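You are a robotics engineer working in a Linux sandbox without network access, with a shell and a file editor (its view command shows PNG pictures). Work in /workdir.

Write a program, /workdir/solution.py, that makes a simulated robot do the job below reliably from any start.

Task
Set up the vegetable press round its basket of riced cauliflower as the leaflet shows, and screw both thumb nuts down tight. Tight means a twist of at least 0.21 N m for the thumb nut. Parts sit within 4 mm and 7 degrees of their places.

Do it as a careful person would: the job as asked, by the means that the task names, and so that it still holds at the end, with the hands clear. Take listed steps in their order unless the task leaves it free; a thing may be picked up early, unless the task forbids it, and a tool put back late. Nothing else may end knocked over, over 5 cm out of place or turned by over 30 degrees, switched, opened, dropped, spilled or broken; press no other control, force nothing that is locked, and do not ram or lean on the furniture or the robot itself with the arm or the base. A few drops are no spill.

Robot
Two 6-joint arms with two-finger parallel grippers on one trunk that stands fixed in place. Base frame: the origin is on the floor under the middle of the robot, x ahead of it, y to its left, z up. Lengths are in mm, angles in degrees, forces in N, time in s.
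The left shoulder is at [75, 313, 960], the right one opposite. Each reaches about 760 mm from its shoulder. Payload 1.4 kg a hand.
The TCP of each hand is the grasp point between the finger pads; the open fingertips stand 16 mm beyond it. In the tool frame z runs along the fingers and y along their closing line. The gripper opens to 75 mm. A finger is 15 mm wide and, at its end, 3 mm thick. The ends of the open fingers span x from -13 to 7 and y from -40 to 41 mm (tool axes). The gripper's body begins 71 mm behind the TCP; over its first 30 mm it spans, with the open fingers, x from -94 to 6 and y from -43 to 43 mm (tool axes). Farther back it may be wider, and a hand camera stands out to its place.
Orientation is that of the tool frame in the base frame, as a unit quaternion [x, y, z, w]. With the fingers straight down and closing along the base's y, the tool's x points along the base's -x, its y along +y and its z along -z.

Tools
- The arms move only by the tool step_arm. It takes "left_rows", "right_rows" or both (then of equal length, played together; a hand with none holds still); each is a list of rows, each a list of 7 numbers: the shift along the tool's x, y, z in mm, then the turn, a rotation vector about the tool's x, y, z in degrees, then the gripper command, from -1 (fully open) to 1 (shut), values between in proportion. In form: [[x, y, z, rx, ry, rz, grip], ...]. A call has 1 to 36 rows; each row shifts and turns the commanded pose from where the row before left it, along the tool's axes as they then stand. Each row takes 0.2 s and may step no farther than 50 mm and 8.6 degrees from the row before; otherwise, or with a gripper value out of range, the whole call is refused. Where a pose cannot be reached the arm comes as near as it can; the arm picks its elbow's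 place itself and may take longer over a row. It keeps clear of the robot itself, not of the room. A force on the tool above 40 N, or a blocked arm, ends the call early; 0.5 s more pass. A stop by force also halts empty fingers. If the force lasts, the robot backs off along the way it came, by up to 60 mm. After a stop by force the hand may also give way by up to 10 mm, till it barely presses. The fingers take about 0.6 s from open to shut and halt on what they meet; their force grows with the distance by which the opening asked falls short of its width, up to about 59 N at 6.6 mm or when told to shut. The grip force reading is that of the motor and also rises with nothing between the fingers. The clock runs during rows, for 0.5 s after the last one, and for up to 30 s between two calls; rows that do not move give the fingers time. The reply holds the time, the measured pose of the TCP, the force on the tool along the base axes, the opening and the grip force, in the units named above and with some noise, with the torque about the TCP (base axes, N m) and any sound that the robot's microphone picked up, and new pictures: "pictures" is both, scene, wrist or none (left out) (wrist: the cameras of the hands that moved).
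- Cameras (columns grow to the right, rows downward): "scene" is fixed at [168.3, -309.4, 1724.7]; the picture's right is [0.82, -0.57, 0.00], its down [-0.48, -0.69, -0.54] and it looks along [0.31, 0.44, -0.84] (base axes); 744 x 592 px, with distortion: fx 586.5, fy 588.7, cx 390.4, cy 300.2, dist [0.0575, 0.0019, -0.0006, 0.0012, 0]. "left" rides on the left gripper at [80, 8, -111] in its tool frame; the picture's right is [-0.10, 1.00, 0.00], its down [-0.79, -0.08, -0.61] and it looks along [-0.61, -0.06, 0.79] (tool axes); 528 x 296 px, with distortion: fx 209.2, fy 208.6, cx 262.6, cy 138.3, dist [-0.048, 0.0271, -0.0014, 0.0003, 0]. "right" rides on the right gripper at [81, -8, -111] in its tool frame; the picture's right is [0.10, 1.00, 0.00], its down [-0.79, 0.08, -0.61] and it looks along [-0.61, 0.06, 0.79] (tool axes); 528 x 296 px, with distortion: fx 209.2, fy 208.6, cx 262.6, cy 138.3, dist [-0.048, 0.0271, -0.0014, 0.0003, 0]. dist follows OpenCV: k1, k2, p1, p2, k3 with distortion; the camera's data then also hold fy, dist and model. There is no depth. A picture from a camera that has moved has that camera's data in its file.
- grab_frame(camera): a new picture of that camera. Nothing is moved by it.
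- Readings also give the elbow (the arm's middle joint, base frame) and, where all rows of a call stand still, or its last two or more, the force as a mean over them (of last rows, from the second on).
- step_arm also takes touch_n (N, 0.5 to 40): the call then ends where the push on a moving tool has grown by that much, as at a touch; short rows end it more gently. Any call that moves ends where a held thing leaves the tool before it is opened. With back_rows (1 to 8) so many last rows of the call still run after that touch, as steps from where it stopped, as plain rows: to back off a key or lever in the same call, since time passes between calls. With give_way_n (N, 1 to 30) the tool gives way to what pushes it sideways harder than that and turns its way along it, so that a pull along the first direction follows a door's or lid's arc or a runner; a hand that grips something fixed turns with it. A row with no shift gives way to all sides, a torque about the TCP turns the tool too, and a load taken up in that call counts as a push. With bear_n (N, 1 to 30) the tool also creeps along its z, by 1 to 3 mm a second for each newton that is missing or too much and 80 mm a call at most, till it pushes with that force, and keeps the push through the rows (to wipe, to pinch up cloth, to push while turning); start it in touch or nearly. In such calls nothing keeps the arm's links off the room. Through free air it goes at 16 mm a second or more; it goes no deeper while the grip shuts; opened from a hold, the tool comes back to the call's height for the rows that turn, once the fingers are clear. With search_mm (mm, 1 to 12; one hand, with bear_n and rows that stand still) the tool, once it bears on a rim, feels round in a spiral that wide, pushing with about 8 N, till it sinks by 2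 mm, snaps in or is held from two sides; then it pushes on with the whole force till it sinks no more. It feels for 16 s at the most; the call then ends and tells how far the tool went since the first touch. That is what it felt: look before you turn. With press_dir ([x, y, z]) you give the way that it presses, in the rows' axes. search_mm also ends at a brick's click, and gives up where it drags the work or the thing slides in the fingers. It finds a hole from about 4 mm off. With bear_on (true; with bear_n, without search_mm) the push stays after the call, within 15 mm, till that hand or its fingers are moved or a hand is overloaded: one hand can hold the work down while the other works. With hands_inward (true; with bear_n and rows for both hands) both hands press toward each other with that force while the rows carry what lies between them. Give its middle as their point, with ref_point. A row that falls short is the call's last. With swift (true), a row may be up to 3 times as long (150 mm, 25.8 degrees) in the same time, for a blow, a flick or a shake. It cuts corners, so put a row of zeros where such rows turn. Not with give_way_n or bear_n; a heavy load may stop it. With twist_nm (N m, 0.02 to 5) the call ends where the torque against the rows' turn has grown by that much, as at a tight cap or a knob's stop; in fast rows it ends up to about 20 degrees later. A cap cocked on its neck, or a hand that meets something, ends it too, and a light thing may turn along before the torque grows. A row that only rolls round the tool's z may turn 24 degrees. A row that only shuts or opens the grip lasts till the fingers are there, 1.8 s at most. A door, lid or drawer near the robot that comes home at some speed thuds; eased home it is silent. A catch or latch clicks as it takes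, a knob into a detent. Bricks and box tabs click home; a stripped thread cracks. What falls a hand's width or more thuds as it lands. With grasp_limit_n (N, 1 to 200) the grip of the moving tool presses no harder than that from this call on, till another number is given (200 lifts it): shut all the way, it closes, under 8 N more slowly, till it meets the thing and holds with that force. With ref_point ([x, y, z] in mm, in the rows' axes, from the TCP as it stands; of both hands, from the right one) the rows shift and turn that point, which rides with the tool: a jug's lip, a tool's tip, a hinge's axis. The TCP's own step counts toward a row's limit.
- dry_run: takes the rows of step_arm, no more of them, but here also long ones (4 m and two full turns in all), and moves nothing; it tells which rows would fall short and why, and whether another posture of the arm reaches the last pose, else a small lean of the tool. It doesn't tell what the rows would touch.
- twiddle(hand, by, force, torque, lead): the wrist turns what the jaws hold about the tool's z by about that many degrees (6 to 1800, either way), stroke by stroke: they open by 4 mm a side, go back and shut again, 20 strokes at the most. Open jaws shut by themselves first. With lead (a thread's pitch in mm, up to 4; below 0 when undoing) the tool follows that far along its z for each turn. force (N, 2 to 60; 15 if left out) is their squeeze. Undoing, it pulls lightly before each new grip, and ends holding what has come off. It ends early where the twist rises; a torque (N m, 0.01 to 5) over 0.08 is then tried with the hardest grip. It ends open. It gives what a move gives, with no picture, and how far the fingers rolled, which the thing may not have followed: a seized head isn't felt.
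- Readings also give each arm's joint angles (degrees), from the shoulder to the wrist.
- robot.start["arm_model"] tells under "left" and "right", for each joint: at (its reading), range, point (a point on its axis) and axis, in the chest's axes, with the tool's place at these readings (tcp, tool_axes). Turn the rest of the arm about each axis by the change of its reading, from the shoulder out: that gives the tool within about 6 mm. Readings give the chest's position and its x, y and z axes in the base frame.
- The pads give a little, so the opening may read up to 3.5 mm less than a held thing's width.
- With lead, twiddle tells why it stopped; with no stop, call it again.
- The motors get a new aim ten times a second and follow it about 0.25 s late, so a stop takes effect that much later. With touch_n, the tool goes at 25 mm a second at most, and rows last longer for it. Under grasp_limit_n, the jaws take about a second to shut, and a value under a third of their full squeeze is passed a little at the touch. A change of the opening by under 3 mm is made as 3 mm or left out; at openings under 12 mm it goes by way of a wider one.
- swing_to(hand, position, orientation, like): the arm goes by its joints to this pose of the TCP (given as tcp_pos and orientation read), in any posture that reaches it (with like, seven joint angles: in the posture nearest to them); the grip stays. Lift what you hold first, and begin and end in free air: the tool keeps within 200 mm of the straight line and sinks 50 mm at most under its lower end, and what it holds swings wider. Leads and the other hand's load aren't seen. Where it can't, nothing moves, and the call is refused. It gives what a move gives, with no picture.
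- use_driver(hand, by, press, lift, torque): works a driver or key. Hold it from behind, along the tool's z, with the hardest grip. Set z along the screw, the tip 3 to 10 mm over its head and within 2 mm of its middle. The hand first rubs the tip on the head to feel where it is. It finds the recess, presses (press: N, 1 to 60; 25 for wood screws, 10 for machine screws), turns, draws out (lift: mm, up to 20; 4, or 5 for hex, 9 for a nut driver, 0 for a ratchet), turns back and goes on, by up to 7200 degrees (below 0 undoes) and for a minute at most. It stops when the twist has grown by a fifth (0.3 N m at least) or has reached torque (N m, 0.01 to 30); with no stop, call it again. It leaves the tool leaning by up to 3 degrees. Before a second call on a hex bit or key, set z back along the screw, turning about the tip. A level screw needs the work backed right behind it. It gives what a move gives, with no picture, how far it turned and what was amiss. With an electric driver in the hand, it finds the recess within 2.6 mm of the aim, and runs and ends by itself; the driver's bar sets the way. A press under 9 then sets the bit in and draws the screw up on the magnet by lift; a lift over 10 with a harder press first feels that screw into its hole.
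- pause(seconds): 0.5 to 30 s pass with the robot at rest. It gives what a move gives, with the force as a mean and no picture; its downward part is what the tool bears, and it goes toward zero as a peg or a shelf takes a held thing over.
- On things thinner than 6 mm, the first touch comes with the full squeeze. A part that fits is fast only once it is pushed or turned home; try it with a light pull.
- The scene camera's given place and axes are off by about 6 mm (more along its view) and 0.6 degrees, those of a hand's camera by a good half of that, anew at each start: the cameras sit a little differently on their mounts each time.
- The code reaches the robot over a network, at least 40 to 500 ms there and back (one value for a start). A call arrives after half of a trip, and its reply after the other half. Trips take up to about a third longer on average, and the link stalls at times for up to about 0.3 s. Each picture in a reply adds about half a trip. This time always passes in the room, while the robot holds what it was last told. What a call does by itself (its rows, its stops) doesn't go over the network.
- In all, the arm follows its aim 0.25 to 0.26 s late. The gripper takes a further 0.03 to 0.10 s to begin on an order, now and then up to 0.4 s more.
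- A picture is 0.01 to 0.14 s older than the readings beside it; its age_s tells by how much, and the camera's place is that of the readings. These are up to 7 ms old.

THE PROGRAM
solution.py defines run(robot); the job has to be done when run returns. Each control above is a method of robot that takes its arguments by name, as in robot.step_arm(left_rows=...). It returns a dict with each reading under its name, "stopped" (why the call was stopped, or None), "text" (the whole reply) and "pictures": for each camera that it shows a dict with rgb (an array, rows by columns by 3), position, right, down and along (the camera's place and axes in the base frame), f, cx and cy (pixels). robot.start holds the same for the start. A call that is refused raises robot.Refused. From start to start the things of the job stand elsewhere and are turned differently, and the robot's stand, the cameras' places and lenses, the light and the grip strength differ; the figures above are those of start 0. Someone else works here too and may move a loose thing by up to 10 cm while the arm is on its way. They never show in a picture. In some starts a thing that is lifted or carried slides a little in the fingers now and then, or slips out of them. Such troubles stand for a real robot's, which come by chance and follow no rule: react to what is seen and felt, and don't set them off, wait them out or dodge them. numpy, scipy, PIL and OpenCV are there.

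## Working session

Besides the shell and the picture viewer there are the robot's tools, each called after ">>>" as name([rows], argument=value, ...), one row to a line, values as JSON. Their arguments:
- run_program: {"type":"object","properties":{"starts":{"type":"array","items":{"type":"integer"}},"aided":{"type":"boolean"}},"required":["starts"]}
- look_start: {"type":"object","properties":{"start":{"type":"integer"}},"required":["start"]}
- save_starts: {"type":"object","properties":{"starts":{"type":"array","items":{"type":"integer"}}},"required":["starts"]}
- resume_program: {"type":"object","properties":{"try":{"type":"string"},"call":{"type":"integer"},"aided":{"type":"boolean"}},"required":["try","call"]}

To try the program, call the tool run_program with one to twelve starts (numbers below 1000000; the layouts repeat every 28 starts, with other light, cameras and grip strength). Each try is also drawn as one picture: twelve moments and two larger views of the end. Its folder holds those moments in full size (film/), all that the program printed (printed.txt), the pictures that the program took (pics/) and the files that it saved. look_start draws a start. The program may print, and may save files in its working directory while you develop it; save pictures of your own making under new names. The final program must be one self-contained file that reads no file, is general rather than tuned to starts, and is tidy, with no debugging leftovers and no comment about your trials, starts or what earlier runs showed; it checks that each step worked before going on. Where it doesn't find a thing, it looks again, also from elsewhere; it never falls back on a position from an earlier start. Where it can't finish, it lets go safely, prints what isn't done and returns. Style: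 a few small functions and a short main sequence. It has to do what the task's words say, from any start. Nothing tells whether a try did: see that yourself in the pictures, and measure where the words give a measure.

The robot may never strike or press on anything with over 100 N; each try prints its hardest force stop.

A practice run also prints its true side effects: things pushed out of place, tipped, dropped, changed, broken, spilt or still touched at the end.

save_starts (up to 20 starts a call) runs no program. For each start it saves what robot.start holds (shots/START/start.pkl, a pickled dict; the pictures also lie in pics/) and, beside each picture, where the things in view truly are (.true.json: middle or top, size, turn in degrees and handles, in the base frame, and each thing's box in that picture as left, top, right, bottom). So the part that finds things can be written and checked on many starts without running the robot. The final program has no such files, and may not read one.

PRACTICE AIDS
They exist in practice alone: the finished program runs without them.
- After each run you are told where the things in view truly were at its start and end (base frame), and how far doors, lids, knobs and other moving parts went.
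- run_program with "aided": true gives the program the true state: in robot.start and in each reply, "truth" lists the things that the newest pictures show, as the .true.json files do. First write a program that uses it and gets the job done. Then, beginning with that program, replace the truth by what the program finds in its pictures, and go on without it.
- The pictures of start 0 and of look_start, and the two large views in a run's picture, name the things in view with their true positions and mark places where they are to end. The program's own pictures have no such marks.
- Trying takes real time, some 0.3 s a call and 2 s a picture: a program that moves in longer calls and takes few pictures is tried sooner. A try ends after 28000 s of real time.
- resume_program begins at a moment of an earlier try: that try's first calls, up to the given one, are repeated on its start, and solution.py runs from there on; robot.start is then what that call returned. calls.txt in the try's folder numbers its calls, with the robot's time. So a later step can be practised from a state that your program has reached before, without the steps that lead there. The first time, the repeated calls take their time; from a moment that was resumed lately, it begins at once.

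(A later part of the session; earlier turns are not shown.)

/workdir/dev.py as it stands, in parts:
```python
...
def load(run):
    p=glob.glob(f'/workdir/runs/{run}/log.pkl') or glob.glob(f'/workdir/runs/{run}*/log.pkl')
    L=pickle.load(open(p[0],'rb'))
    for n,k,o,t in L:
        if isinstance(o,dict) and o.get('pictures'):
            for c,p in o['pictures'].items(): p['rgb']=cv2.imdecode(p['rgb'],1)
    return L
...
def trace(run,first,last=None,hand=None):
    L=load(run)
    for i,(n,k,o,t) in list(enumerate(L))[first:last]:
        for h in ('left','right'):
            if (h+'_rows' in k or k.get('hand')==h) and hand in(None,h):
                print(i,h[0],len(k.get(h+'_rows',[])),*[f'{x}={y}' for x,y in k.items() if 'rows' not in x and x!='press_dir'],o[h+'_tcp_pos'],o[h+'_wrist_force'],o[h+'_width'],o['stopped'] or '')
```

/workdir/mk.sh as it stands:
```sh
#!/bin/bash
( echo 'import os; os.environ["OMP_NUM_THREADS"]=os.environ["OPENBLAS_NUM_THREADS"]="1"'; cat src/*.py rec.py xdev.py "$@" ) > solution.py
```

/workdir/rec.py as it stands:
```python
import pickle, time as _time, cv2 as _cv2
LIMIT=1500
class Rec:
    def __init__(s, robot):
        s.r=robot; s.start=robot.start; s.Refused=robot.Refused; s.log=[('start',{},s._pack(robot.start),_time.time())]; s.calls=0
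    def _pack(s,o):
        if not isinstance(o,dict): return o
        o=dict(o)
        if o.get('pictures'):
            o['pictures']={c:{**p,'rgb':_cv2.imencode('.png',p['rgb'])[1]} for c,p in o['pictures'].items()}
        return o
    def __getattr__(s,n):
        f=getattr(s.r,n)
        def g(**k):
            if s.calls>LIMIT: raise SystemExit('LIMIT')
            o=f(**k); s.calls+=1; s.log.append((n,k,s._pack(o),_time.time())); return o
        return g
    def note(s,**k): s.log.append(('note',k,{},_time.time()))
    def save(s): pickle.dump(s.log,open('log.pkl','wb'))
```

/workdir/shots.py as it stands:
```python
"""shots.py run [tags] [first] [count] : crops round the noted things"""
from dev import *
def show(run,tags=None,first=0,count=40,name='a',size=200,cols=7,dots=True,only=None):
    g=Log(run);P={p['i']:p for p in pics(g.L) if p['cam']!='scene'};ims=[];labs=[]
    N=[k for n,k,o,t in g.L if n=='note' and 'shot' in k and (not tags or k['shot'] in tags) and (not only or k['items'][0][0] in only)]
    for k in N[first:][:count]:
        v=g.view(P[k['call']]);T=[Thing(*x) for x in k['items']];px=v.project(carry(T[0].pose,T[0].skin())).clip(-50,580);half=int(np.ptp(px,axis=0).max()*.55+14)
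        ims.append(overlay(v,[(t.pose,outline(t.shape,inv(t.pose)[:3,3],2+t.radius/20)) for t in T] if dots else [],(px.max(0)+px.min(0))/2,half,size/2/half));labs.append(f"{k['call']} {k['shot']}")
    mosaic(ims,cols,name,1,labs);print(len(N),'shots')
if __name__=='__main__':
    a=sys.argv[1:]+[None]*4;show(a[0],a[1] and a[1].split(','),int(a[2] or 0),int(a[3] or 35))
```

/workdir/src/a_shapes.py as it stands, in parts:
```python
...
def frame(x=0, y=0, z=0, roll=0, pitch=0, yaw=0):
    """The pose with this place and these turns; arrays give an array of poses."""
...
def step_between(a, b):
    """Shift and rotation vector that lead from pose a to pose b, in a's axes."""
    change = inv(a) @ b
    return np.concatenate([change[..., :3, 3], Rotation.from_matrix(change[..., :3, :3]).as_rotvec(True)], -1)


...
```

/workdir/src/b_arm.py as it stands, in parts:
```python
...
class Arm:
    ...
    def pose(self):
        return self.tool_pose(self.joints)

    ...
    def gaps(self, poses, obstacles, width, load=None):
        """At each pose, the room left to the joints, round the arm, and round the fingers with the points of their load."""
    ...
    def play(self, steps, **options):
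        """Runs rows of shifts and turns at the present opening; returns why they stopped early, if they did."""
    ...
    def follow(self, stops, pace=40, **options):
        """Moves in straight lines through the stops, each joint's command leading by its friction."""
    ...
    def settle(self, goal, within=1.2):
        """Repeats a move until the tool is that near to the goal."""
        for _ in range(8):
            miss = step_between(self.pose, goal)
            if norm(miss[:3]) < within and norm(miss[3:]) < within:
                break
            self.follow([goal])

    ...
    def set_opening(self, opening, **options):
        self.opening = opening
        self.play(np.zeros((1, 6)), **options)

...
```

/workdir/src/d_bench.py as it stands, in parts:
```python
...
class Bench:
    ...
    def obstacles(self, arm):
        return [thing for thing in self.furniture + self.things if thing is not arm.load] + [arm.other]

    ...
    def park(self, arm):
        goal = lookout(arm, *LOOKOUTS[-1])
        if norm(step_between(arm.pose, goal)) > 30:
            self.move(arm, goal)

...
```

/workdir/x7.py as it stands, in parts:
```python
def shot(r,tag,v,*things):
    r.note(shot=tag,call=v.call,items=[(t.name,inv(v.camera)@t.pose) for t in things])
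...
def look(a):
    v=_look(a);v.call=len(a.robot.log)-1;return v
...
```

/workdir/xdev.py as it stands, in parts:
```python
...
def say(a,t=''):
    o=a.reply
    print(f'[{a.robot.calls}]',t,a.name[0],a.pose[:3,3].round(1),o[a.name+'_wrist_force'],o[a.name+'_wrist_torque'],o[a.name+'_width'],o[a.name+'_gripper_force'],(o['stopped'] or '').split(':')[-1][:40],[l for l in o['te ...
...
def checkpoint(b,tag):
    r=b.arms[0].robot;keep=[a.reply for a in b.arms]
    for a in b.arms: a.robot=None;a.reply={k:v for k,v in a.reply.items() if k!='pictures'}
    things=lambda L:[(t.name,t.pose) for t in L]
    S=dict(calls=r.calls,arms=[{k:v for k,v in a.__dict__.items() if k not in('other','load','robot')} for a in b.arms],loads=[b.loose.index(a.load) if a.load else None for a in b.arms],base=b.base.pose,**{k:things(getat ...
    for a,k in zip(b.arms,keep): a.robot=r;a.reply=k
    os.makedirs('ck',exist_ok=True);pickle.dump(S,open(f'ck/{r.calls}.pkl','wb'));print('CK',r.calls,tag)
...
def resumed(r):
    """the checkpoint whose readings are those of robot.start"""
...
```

View /workdir/v/a.png

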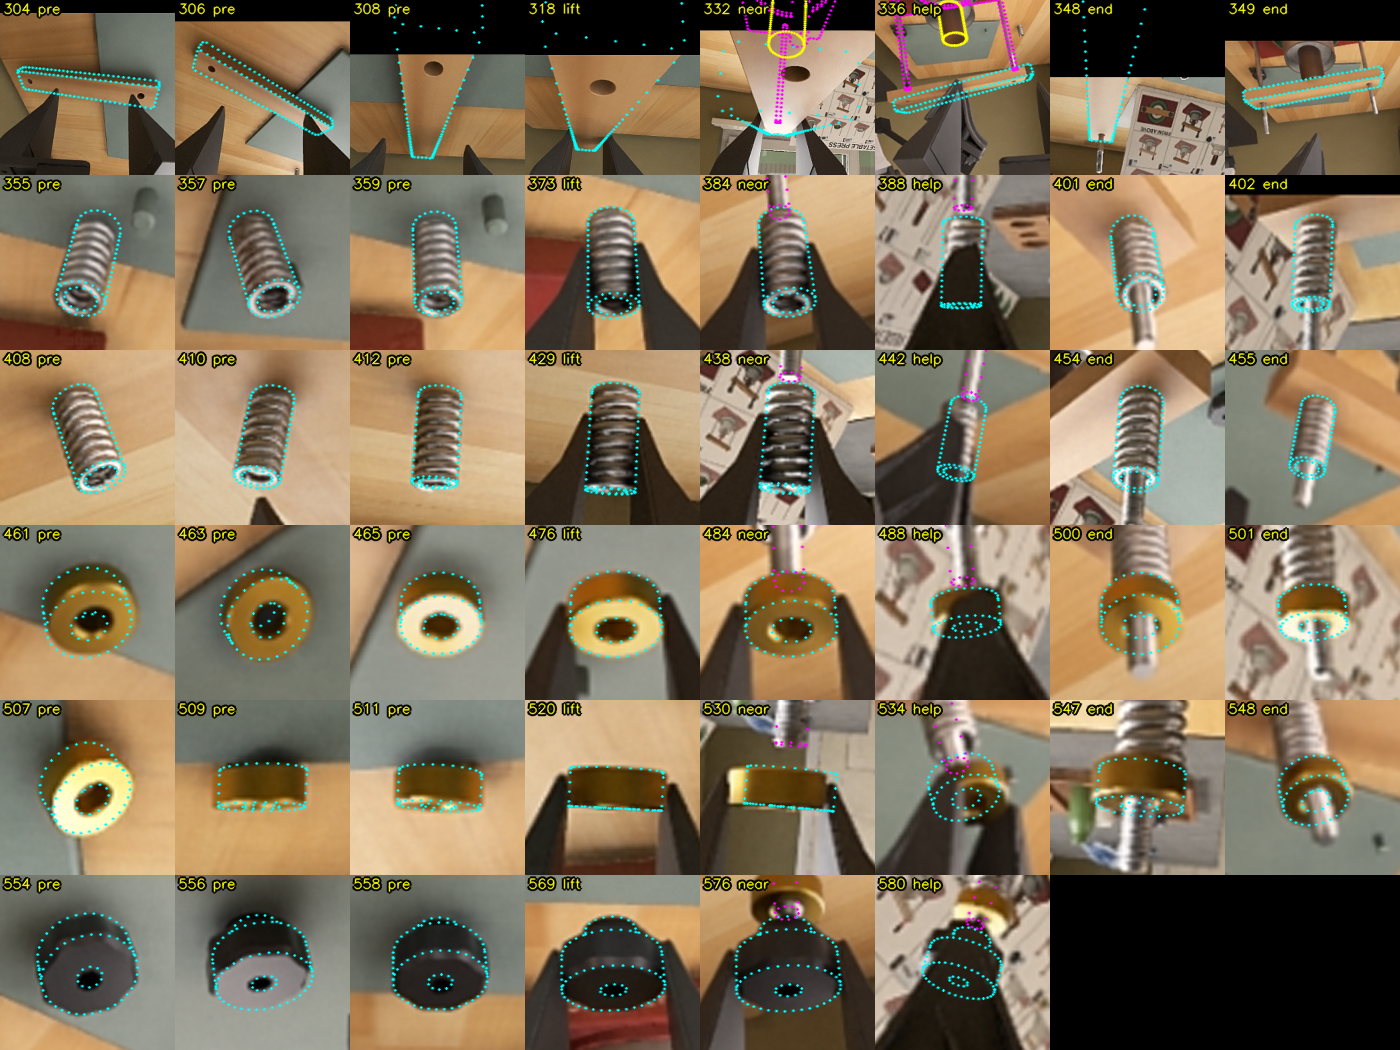

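```bash
cd /workdir && cat > x9.py <<'E'
def about(p,ang): return frame(*p)@frame(yaw=ang)@frame(*-p)
def main(r):
    b=resumed(r);a=b.arms[0];nut=a.load;rod=(b.base.pose@[95,0,235,1])[:3];down=lambda:list(map(float,-a.pose[2,:3]))
    foot=lambda:((a.pose@a.hold)[:3,3]-rod).round(1)
    b.park(a.other);T=a.pose;ang=np.arange(-150,151,5);G=a.gaps(about(rod,ang)@frame(z=-8)@T,b.obstacles(a),42);ok=ang[(G>[25,12,0]).all(1)];lo,hi=ok.min(),ok.max();print(lo,hi,len(ok))
    T0=frame(*(rod-(T@a.hold)[:3,3]))@T
    a.follow([frame(z=12)@T0]+list(frame(z=12)@about(rod,np.arange(7,hi,7))@T0));A=about(rod,hi)@T0;a.settle(frame(z=5)@A,.8);say(a,f'{foot()}')
    a.follow([frame(z=-10)@A],pace=2,touch_n=4);say(a,f'touch {foot()}');shot(r,'n',a.look(),nut)
    a.play(np.zeros((3,6)),bear_n=5,search_mm=3,press_dir=down());a.aim=a.motors;say(a,f'search {foot()}');shot(r,'n',a.look(),nut)
    n=int((hi-lo)/8)
    for k in range(6):
        P=a.pose;c=(P@a.hold)[:3,3];s=step_between(P,about(c,-8)@P)
        a.play([s]*n,bear_n=5,press_dir=down());a.aim=a.motors;say(a,f'turn {foot()}');shot(r,'n',a.look(),nut)
        Q=a.pose
        a.follow([frame(z=8)@Q],pace=3);say(a,f'  pull {foot()}');shot(r,'n',a.look(),nut)
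        if a.pose[2,3]>Q[2,3]+3: a.follow([Q],pace=2)
        a.set_opening(44);a.settle(Q);shot(r,'n',a.look(),nut);c=(Q@a.hold)[:3,3]
        a.follow(list(about(c,np.linspace(0,8*n,n+3)[1:])@Q));a.settle(about(c,8*n)@Q);a.set_opening(0);say(a,f'  shut {foot()}')
    checkpoint(b,'six')
E
./mk.sh x7.py x9.py
```

```text
(no output)
```

>>> resume_program(try="015_start1", call=464)

```text
start 1: the program ran to its end; ended at 910 s after 144 calls; force stops 5, the hardest at 49 N; side effects: press bar is still touched; picture: runs/016_start1/film.png
truly, at the start (base frame, mm): press base middle [387.0, 136.0, 857.0], turned -163.0 degrees; drip pan middle [418.0, 478.0, 760.0], turned -83.0 degrees; drain grid middle [197.0, 507.0, 760.0], turned 146.0 degrees; press basket middle [521.0, -193.0, 785.0], turned -73.0 degrees; press plate middle [351.0, -166.0, 765.0], turned -84.0 degrees; pusher block middle [247.0, 306.0, 778.0], turned -83.0 degrees; cross bar middle [383.0, -334.0, 755.0], turned -88.0 degrees; spring middle [459.0, 305.0, 766.0], turned 94.0 degrees; spring collar middle [394.0, 299.0, 752.0], turned 45.0 degrees; spring middle [642.0, -45.0, 758.0], turned 20.0 degrees; spring collar middle [435.0, -22.0, 750.0], turned 90.0 degrees; thumb nut middle [327.0, 311.0, 758.0], turned -83.0 degrees; thumb nut middle [269.0, -48.0, 758.0], turned 10.0 degrees; parts board middle [345.0, 414.0, 751.0], turned -83.0 degrees; parts board middle [416.0, -165.0, 751.0], turned -84.0 degrees; press leaflet middle [620.0, 486.0, 873.0], turned -82.0 degrees
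truly, at the end (base frame, mm): press base middle [427.0, 148.0, 857.0], turned -92.0 degrees; drip pan middle [426.0, 148.0, 782.0], turned -32.0 degrees; drain grid middle [426.0, 146.0, 786.0], turned 112.0 degrees; press basket middle [425.0, 146.0, 817.0], turned 18.0 degrees; press plate middle [426.0, 145.0, 847.0], turned -20.0 degrees; pusher block middle [425.0, 144.0, 870.0], turned -159.0 degrees; cross bar middle [426.0, 147.0, 909.0], turned 88.0 degrees; spring middle [429.0, 242.0, 936.0], turned -148.0 degrees; spring collar middle [430.0, 242.0, 959.0], turned 119.0 degrees; spring middle [422.0, 53.0, 935.0], turned -148.0 degrees; spring collar middle [423.0, 52.0, 957.0], turned -109.0 degrees; thumb nut middle [465.0, 315.0, 756.0], turned -154.0 degrees; thumb nut middle [269.0, -48.0, 758.0], turned 10.0 degrees; parts board middle [416.0, -165.0, 751.0], turned -84.0 degrees; parts board middle [358.0, 488.0, 751.0], turned -87.0 degrees; press leaflet middle [623.0, 487.0, 873.0], turned -83.0 degrees
resumed 015_start1/ck/464.pkl 0.5
-70 75 30
[467] [ 0.2 -0.4  5.5] l [ 467.3  164.2 1003.8] [-3.0, 2.4, -2.5] [-0.02, -0.01, -0.05] 31.5 57.6  
[468] touch [ 0.6 -0.6  3.3] l [ 467.7  164.1 1001.6] [-0.3, -0.1, 1.3] [-0.01, 0.0, 0.0] 31.5 57.5  the force on the tool changed by as muc 
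[470] search [2.5 1.2 2.5] l [ 468.   165.9 1000.5] [-0.5, -0.8, 7.8] [0.02, 0.12, -0.01] 31.5 57.6  ['the left tool went since the first touch: [0.0, -0.2, 0.1]']
[472] turn [-3.8 -0.4  1.5] l [467.2 171.3 999.4] [-6.3, 1.5, 5.4] [0.02, -0.09, -0.01] 31.5 57.5  
[474]   pull [-3.2 -0.1  1.7] l [467.8 171.7 999.7] [-1.6, 1.4, 4.8] [0.04, -0.04, 0.0] 31.5 57.3  
[490]   shut [ 9.1 -8.4  7.1] l [ 473.   156.8 1004.8] [2.3, -1.0, -0.8] [-0.07, -0.09, -0.02] 12.9 58.5  
[491] turn [-17.   -3.8  -2. ] l [456.  168.2 995.7] [-3.4, -1.1, 5.2] [-0.03, -0.1, 0.0] 12.9 58.6  
[493]   pull [-17.   -4.7  -2. ] l [456.1 167.5 995.6] [-3.3, 0.2, 4.2] [-0.03, -0.02, 0.0] 12.9 58.4  
[506]   shut [-17.2  -3.   -2.3] l [446.3 162.2 995.4] [1.2, -1.2, -0.6] [0.0, 0.01, -0.02] 0.0 44.6  
[507] turn [-23.   -8.1 -45.5] l [450.1 164.1 952.2] [-5.9, 0.3, 1.1] [0.02, -0.11, 0.04] 0.0 44.4  
[509]   pull [-22.3  -8.2 -43.1] l [450.9 164.  954.5] [-2.2, 0.9, -0.8] [0.03, 0.0, 0.01] 0.0 44.4  
[531]   shut [-20.9  -8.8 -45.6] l [442.2 156.6 951.9] [1.4, -1.1, 0.7] [0.01, 0.0, -0.03] 0.0 41.1  
[532] turn [-35.3  -8.7 -77.9] l [439.  163.4 919.4] [-5.7, 1.6, 0.7] [-0.08, -0.14, 0.13] 0.0 40.9  
[534]   pull [-32.6  -8.8 -70.7] l [441.5 163.3 926.7] [-4.2, 0.6, -1.9] [0.04, -0.09, 0.07] 0.0 40.6  
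[557]   shut [-19.2 -14.2 -61.2] l [441.1 152.1 935.5] [0.1, -0.9, 0.8] [0.04, -0.05, -0.01] 0.0 42.9  
[558] turn [ -26.4  -15.6 -107.3] l [450.4 157.4 889.2] [-2.3, 0.3, 0.2] [0.02, 0.01, 0.05] 0.0 42.6  
[560]   pull [-25.5 -15.6 -97.2] l [451.4 157.4 899.2] [-1.1, 0.6, -0.3] [-0.03, -0.01, 0.02] 0.0 43.2  
[583]   shut [-63.5 -27.1 -60.6] l [397.5 140.9 936.3] [-8.3, -0.6, 11.2] [0.02, 0.11, 0.01] 0.0 39.2  
[584] turn [-45.8 -35.3 -60.8] l [429.5 137.1 936.3] [-2.3, 0.1, 4.1] [-0.04, 0.02, 0.05] 0.0 39.6  
[586]   pull [-46.5 -32.7 -59.6] l [429.3 139.2 937.5] [-2.4, 0.5, 0.6] [-0.04, 0.0, 0.0] 0.0 39.8  
[608]   shut [-59.1 -26.9 -62.5] l [403.4 138.7 934.9] [0.0, 1.5, 13.3] [0.14, -0.08, -0.03] 0.0 44.1  
CK 608 six
```

```bash
cd /workdir && python3 - <<'E'
from shots import *
show('016_start1',None,0,6,size=230,cols=6,dots=False)
trace('016_start1',3,34)
for n,k,o,t in load('016_start1')[:12]:
    if 'bear_n' in k: print([l for l in o['text'].split('\n') if not l.startswith(('left_','right_','chest'))],[x for x in o if not x.startswith(('left','right'))])
E
```

```text
20 shots
3 l 1 [475.3, 157.3, 1000.6] [-3.0, 2.4, -2.5] 31.5 
4 l 8 touch_n=4 [475.8, 157.5, 998.4] [-0.3, -0.1, 1.3] 31.5 stopped in row 4 (left hand): the force on the tool changed by as much as was asked; the commanded pose now lies on the row's line, as far along as the tool got
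5 l 1 pictures=wrist [475.8, 157.5, 998.4] [0.1, -0.5, 2.3] 31.5 
7 l 3 bear_n=5 search_mm=3 [476.2, 158.9, 997.6] [-0.5, -0.8, 7.8] 31.5 
8 l 1 pictures=wrist [476.2, 158.9, 997.6] [0.1, -1.6, 9.0] 31.5 
10 l 18 bear_n=5 [476.8, 165.7, 998.7] [-6.3, 1.5, 5.4] 31.5 
11 l 1 pictures=wrist [477.3, 165.6, 998.9] [-3.5, 0.5, 6.3] 31.5 
13 l 3 [477.4, 166.1, 999.0] [-1.6, 1.4, 4.8] 31.5 
14 l 1 pictures=wrist [477.3, 166.0, 998.9] [-1.1, 1.2, 5.9] 31.5 
16 l 1 [475.6, 166.1, 983.5] [-2.9, 1.0, -0.1] 44.7 
17 l 1 [475.6, 165.3, 983.6] [2.8, 0.6, 1.1] 44.4 
18 l 1 [476.0, 164.1, 988.9] [1.1, 0.2, -0.1] 44.4 
19 l 1 [476.1, 164.3, 999.7] [2.4, 0.0, -0.5] 44.4 
20 l 1 pictures=wrist [476.1, 164.3, 999.5] [0.5, -0.1, -0.7] 44.4 
22 l 36 [470.1, 158.0, 1001.4] [-2.7, 0.5, -1.6] 44.4 
23 l 4 [469.7, 155.5, 1000.6] [-1.2, 0.9, -2.1] 44.4 
24 l 1 [470.9, 155.8, 998.1] [-0.5, 0.4, -0.4] 44.4 
25 l 1 [471.5, 157.0, 998.2] [3.6, -0.8, 2.2] 44.4 
26 l 1 [472.1, 156.5, 994.6] [0.2, -0.6, 0.4] 44.7 
27 l 1 [472.0, 156.6, 994.8] [0.1, -0.5, -0.8] 44.7 
28 l 1 [472.5, 157.3, 995.1] [1.8, -1.0, 0.1] 44.7 
29 l 1 [472.0, 157.5, 995.5] [1.7, -1.5, 1.1] 44.7 
30 l 1 [470.4, 158.1, 996.8] [1.9, -1.3, 0.4] 44.7 
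31 l 1 [481.6, 150.8, 1002.3] [2.3, -1.0, -0.8] 12.9 
32 l 18 bear_n=5 [465.4, 162.7, 994.7] [-3.4, -1.1, 5.2] 12.9 
33 l 1 pictures=wrist [465.4, 162.7, 994.8] [-3.6, 0.0, 4.2] 12.9 
['time: 720.4', "left joints allow a turn about the tool's z of: [200.0, -40.0]", 'the left tool went since the first touch: [0.0, -0.2, 0.1]'] ['stopped', 'text', 'time', 'the left tool went since the first touch', 'chest position', 'chest axes', 'pictures']
['time: 725.6', 'left hand out of reach, approached as far as the arm can: row 18 (row 18: joint 4 at its end (1 is at the shoulder); short by 0.0 mm and 1.0 degrees)', "left joints allow a turn about the tool's z of: [30.0, 0.0]"] ['stopped', 'text', 'time', 'chest position', 'chest axes', 'pictures']
```

View /workdir/v/a.png

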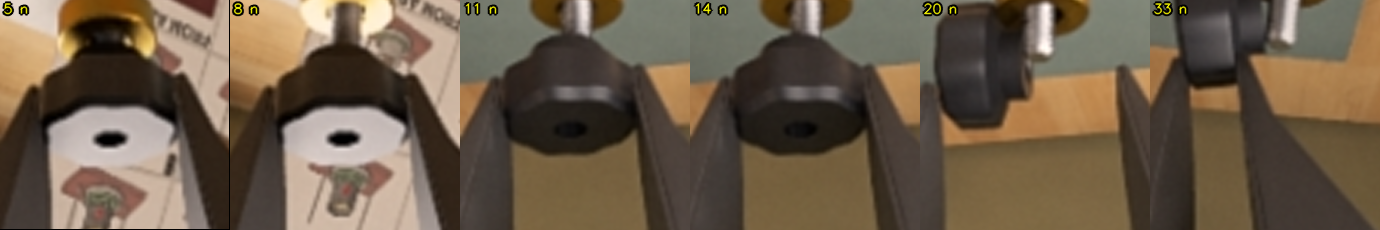

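```bash
cd /workdir && ls -la && wc -l src/*.py
```

```text
total 256
drwxr-xr-x  8 agent agent  4096 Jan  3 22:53 .
drwxr-xr-x 22 root  root   4096 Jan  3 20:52 ..
-rw-r--r--  1 agent agent  2649 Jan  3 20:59 c1.py
-rw-r--r--  1 agent agent  1688 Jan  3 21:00 c2.py
-rw-r--r--  1 agent agent  2617 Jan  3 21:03 c3.py
-rw-r--r--  1 agent agent   349 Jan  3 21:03 c4.py
-rw-r--r--  1 agent agent  2097 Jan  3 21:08 c5.py
-rw-r--r--  1 agent agent  1305 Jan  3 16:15 cam.py
-rw-r--r--  1 agent agent  4628 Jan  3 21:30 dev.py
-rw-r--r--  1 agent agent   498 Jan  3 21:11 ed.py
-rw-r--r--  1 agent agent  5784 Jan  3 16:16 fit0.py
-rw-r--r--  1 agent agent  1765 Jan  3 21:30 g4.py
-rw-r--r--  1 agent agent  3503 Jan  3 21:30 g5.py
-rw-r--r--  1 agent agent  1155 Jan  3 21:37 g6.py
-rw-r--r--  1 agent agent  3034 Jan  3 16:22 geo.py
-rw-r--r--  1 agent agent  1013 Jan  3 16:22 geo2.py
-rw-r--r--  1 agent agent  3092 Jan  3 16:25 geo3.py
-rw-r--r--  1 agent agent  1299 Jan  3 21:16 j1.py
-rw-r--r--  1 agent agent   766 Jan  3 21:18 j2.py
-rw-r--r--  1 agent agent  2763 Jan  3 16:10 kin.py
-rw-r--r--  1 agent agent  1216 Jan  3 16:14 lg.py
-rwxr-xr-x  1 agent agent   151 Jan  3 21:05 mk.sh
-rw-r--r--  1 agent agent  1169 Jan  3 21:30 p1.py
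drwxr-xr-x  2 agent agent  4096 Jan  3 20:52 pics
-rw-r--r--  1 agent agent   812 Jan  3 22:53 rec.py
drwxr-xr-x 37 agent agent  4096 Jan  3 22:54 runs
drwxr-xr-x 30 agent agent  4096 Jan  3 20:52 shots
-rw-r--r--  1 agent agent   967 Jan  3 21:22 shots.py
-rw-r--r--  1 agent agent 51796 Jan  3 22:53 solution.py
drwxr-xr-x  2 agent agent  4096 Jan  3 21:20 src
drwxr-xr-x  3 agent agent  4096 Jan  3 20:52 start0
-rw-r--r--  1 agent agent   811 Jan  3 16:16 t1.py
-rw-r--r--  1 agent agent  2638 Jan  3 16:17 t2.py
-rw-r--r--  1 agent agent   555 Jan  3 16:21 t3.py
-rw-r--r--  1 agent agent   881 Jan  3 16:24 t4.py
-rw-r--r--  1 agent agent  1131 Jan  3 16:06 tab.py
drwxr-xr-x  2 agent agent  4096 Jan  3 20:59 v
-rw-r--r--  1 agent agent  1546 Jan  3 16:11 x1.py
-rw-r--r--  1 agent agent  1653 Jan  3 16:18 x2.py
-rw-r--r--  1 agent agent  1645 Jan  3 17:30 x3.py
-rw-r--r--  1 agent agent   501 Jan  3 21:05 x4.py
-rw-r--r--  1 agent agent   921 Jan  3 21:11 x5.py
-rw-r--r--  1 agent agent  1170 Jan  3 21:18 x6.py
-rw-r--r--  1 agent agent  4160 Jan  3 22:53 x7.py
-rw-r--r--  1 agent agent   738 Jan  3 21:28 x8.py
-rw-r--r--  1 agent agent  1468 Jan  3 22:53 x9.py
-rw-r--r--  1 agent agent  2027 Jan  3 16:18 x_common.py
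-rw-r--r--  1 agent agent  3434 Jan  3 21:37 xdev.py
  137 src/a_shapes.py
  225 src/b_arm.py
  301 src/c_sight.py
  114 src/d_bench.py
   55 src/e_handling.py
  832 total
```

```bash
cd /workdir && cat src/a_shapes.py
```

```text
"""Sets up the vegetable press as its leaflet shows and screws both thumb nuts down tight.

Lengths are in mm, angles in degrees; a pose is a 4 x 4 matrix in the base frame.
"""
from collections import namedtuple

import cv2
import numpy as np
from numpy.linalg import inv, norm
from scipy.sparse.csgraph import dijkstra
from scipy.spatial.distance import cdist
from scipy.spatial.transform import Rotation


class Failed(Exception):
    """A step did not work."""


# ---------------------------------------------------------------- poses

def frame(x=0, y=0, z=0, roll=0, pitch=0, yaw=0):
    """The pose with this place and these turns; arrays give an array of poses."""
    x, y, z, *turns = np.broadcast_arrays(x, y, z, roll, pitch, yaw)
    (a, b, c), (d, e, f) = np.cos(np.radians(turns)), np.sin(np.radians(turns))
    cells = [c * b, c * e * d - f * a, c * e * a + f * d, x,
             f * b, f * e * d + c * a, f * e * a - c * d, y,
             -e, b * d, b * a, z, 0 * a, 0 * a, 0 * a, 0 * a + 1]
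    return np.stack(cells, -1).reshape(x.shape + (4, 4))


def rigid(rotation, place):
    pose = np.zeros(np.shape(place)[:-1] + (4, 4))
    pose[..., :3, :3], pose[..., :3, 3], pose[..., 3, 3] = rotation, place, 1
    return pose


def carry(pose, points):
    """Points given in the pose's frame, in the frame around it."""
    return points @ np.swapaxes(pose[..., :3, :3], -1, -2) + pose[..., None, :3, 3]


def step_between(a, b):
    """Shift and rotation vector that lead from pose a to pose b, in a's axes."""
    change = inv(a) @ b
    return np.concatenate([change[..., :3, 3], Rotation.from_matrix(change[..., :3, :3]).as_rotvec(True)], -1)


def stepped(pose, step):
    return pose @ rigid(Rotation.from_rotvec(step[..., 3:], True).as_matrix(), step[..., :3])


def line(a, b, shift, turn):
    """Poses from a to b, no more than that shift and turn apart."""
    step = step_between(a, b)
    count = int(max(norm(step[:3]) / shift, norm(step[3:]) / turn)) + 1
    return stepped(a, np.linspace(0, 1, count + 1)[:, None] * step)


def combos(*ranges):
    return [grid.ravel() for grid in np.meshgrid(*ranges, indexing='ij')]


def heading(vector):
    return np.degrees(np.arctan2(vector[..., 1], vector[..., 0]))


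def lean(pose):
    return np.degrees(np.arccos(np.clip(pose[..., 2, 2], -1, 1)))


# ---------------------------------------------------------------- things

TABLE, BOARD, ROD_TOP, ROD_X = 740, 748, 235, 95
Tube = namedtuple('Tube', 'radius low high bore x', defaults=(0, 0))
Box = namedtuple('Box', 'half_x half_y low high')
SHAPES = {
    'base': [Box(123.3, 78.9, 6.7, 30.3), Tube(73.3, 30.3, 36, 71.2)] + [Tube(3.8, 36, ROD_TOP, 0, x) for x in (ROD_X, -ROD_X)],
    'drip pan': [Tube(68, 0, 24, 64.5), Tube(64.5, 0, 4)],
    'drain grid': [Tube(50.2, 0, 24, 46), Tube(62.5, 3.3, 7)],
    'basket': [Tube(45, 0, 74, 42), Tube(42, 0, 49)],
    'press plate': [Tube(39.7, 3, 10.5), Tube(10.8, 10.5, 34)],
    'pusher block': [Tube(21, 0, 60)],
    'cross bar': [Box(116, 18, 0, 18)],
    'spring': [Tube(8.5, 0, 36, 5.7)],
    'collar': [Tube(11, 0, 9, 4.7)],
    'thumb nut': [Tube(8, 0, 9.5, 4), Tube(15.5, 9.5, 21, 4)],
    'board': [Box(157.2, 134.9, 3, 8)],
    'leaflet': [Box(.5, 210, 0, 309)],
    'stand': [Box(174, 415, 800, 882), Box(105, 350, 882, 960)],
    'unseen parts': [Box(500, 900, 0, 85)],
    'wall': [Box(900, 100, 0, 2000)],
}


class Thing:
    """A known shape whose pose has its origin in the middle of its foot."""

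    def __init__(self, name, pose):
        self.name, self.pose, self.shape = name, pose, SHAPES[name]
        self.height, self.radius = max(solid.high for solid in self.shape), max(solid[0] for solid in self.shape)

    @property
    def middle(self):
        return self.pose[:3, 3] + self.pose[:3, 2] * self.height / 2

    def distance(self, points):
        x, y, z = np.moveaxis((points - self.pose[:3, 3]) @ self.pose[:3, :3], -1, 0)
        least = np.inf
        for solid in self.shape:
            if isinstance(solid, Box):
                aside = corner(abs(x) - solid.half_x, abs(y) - solid.half_y)
            else:
                out = np.hypot(x - solid.x, y)
                aside = np.maximum(out - solid.radius, solid.bore - out) if solid.bore else out - solid.radius
            least = np.minimum(least, corner(aside, np.maximum(solid.low - z, z - solid.high)))
        return least

    def skin(self):
        """Points on the top and the bottom of each solid, in the thing's own frame."""
        points = []
        for solid in self.shape:
            if isinstance(solid, Box):
                x, y = combos(np.linspace(-solid.half_x, solid.half_x, 20), [-solid.half_y, 0, solid.half_y])
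            else:
                out, around = combos(np.arange(solid.radius, solid.bore, -22), np.linspace(0, 2 * np.pi, 4 + int(solid.radius / 3), False))
                x, y = solid.x + out * np.cos(around), out * np.sin(around)
            points += [np.c_[x, y, 0 * x + z] for z in (solid.low, solid.high)]
        return np.vstack(points)

    def nudged(self, values):
        """The pose after a shift and a turn about the thing's middle, in its own axes."""
        return stepped(self.pose @ frame(z=self.height / 2), values) @ frame(z=-self.height / 2)


def corner(a, b):
    """Signed distance to a corner from the signed distances to its two faces."""
    return np.hypot(np.maximum(a, 0), np.maximum(b, 0)) + np.minimum(np.maximum(a, b), 0)
```

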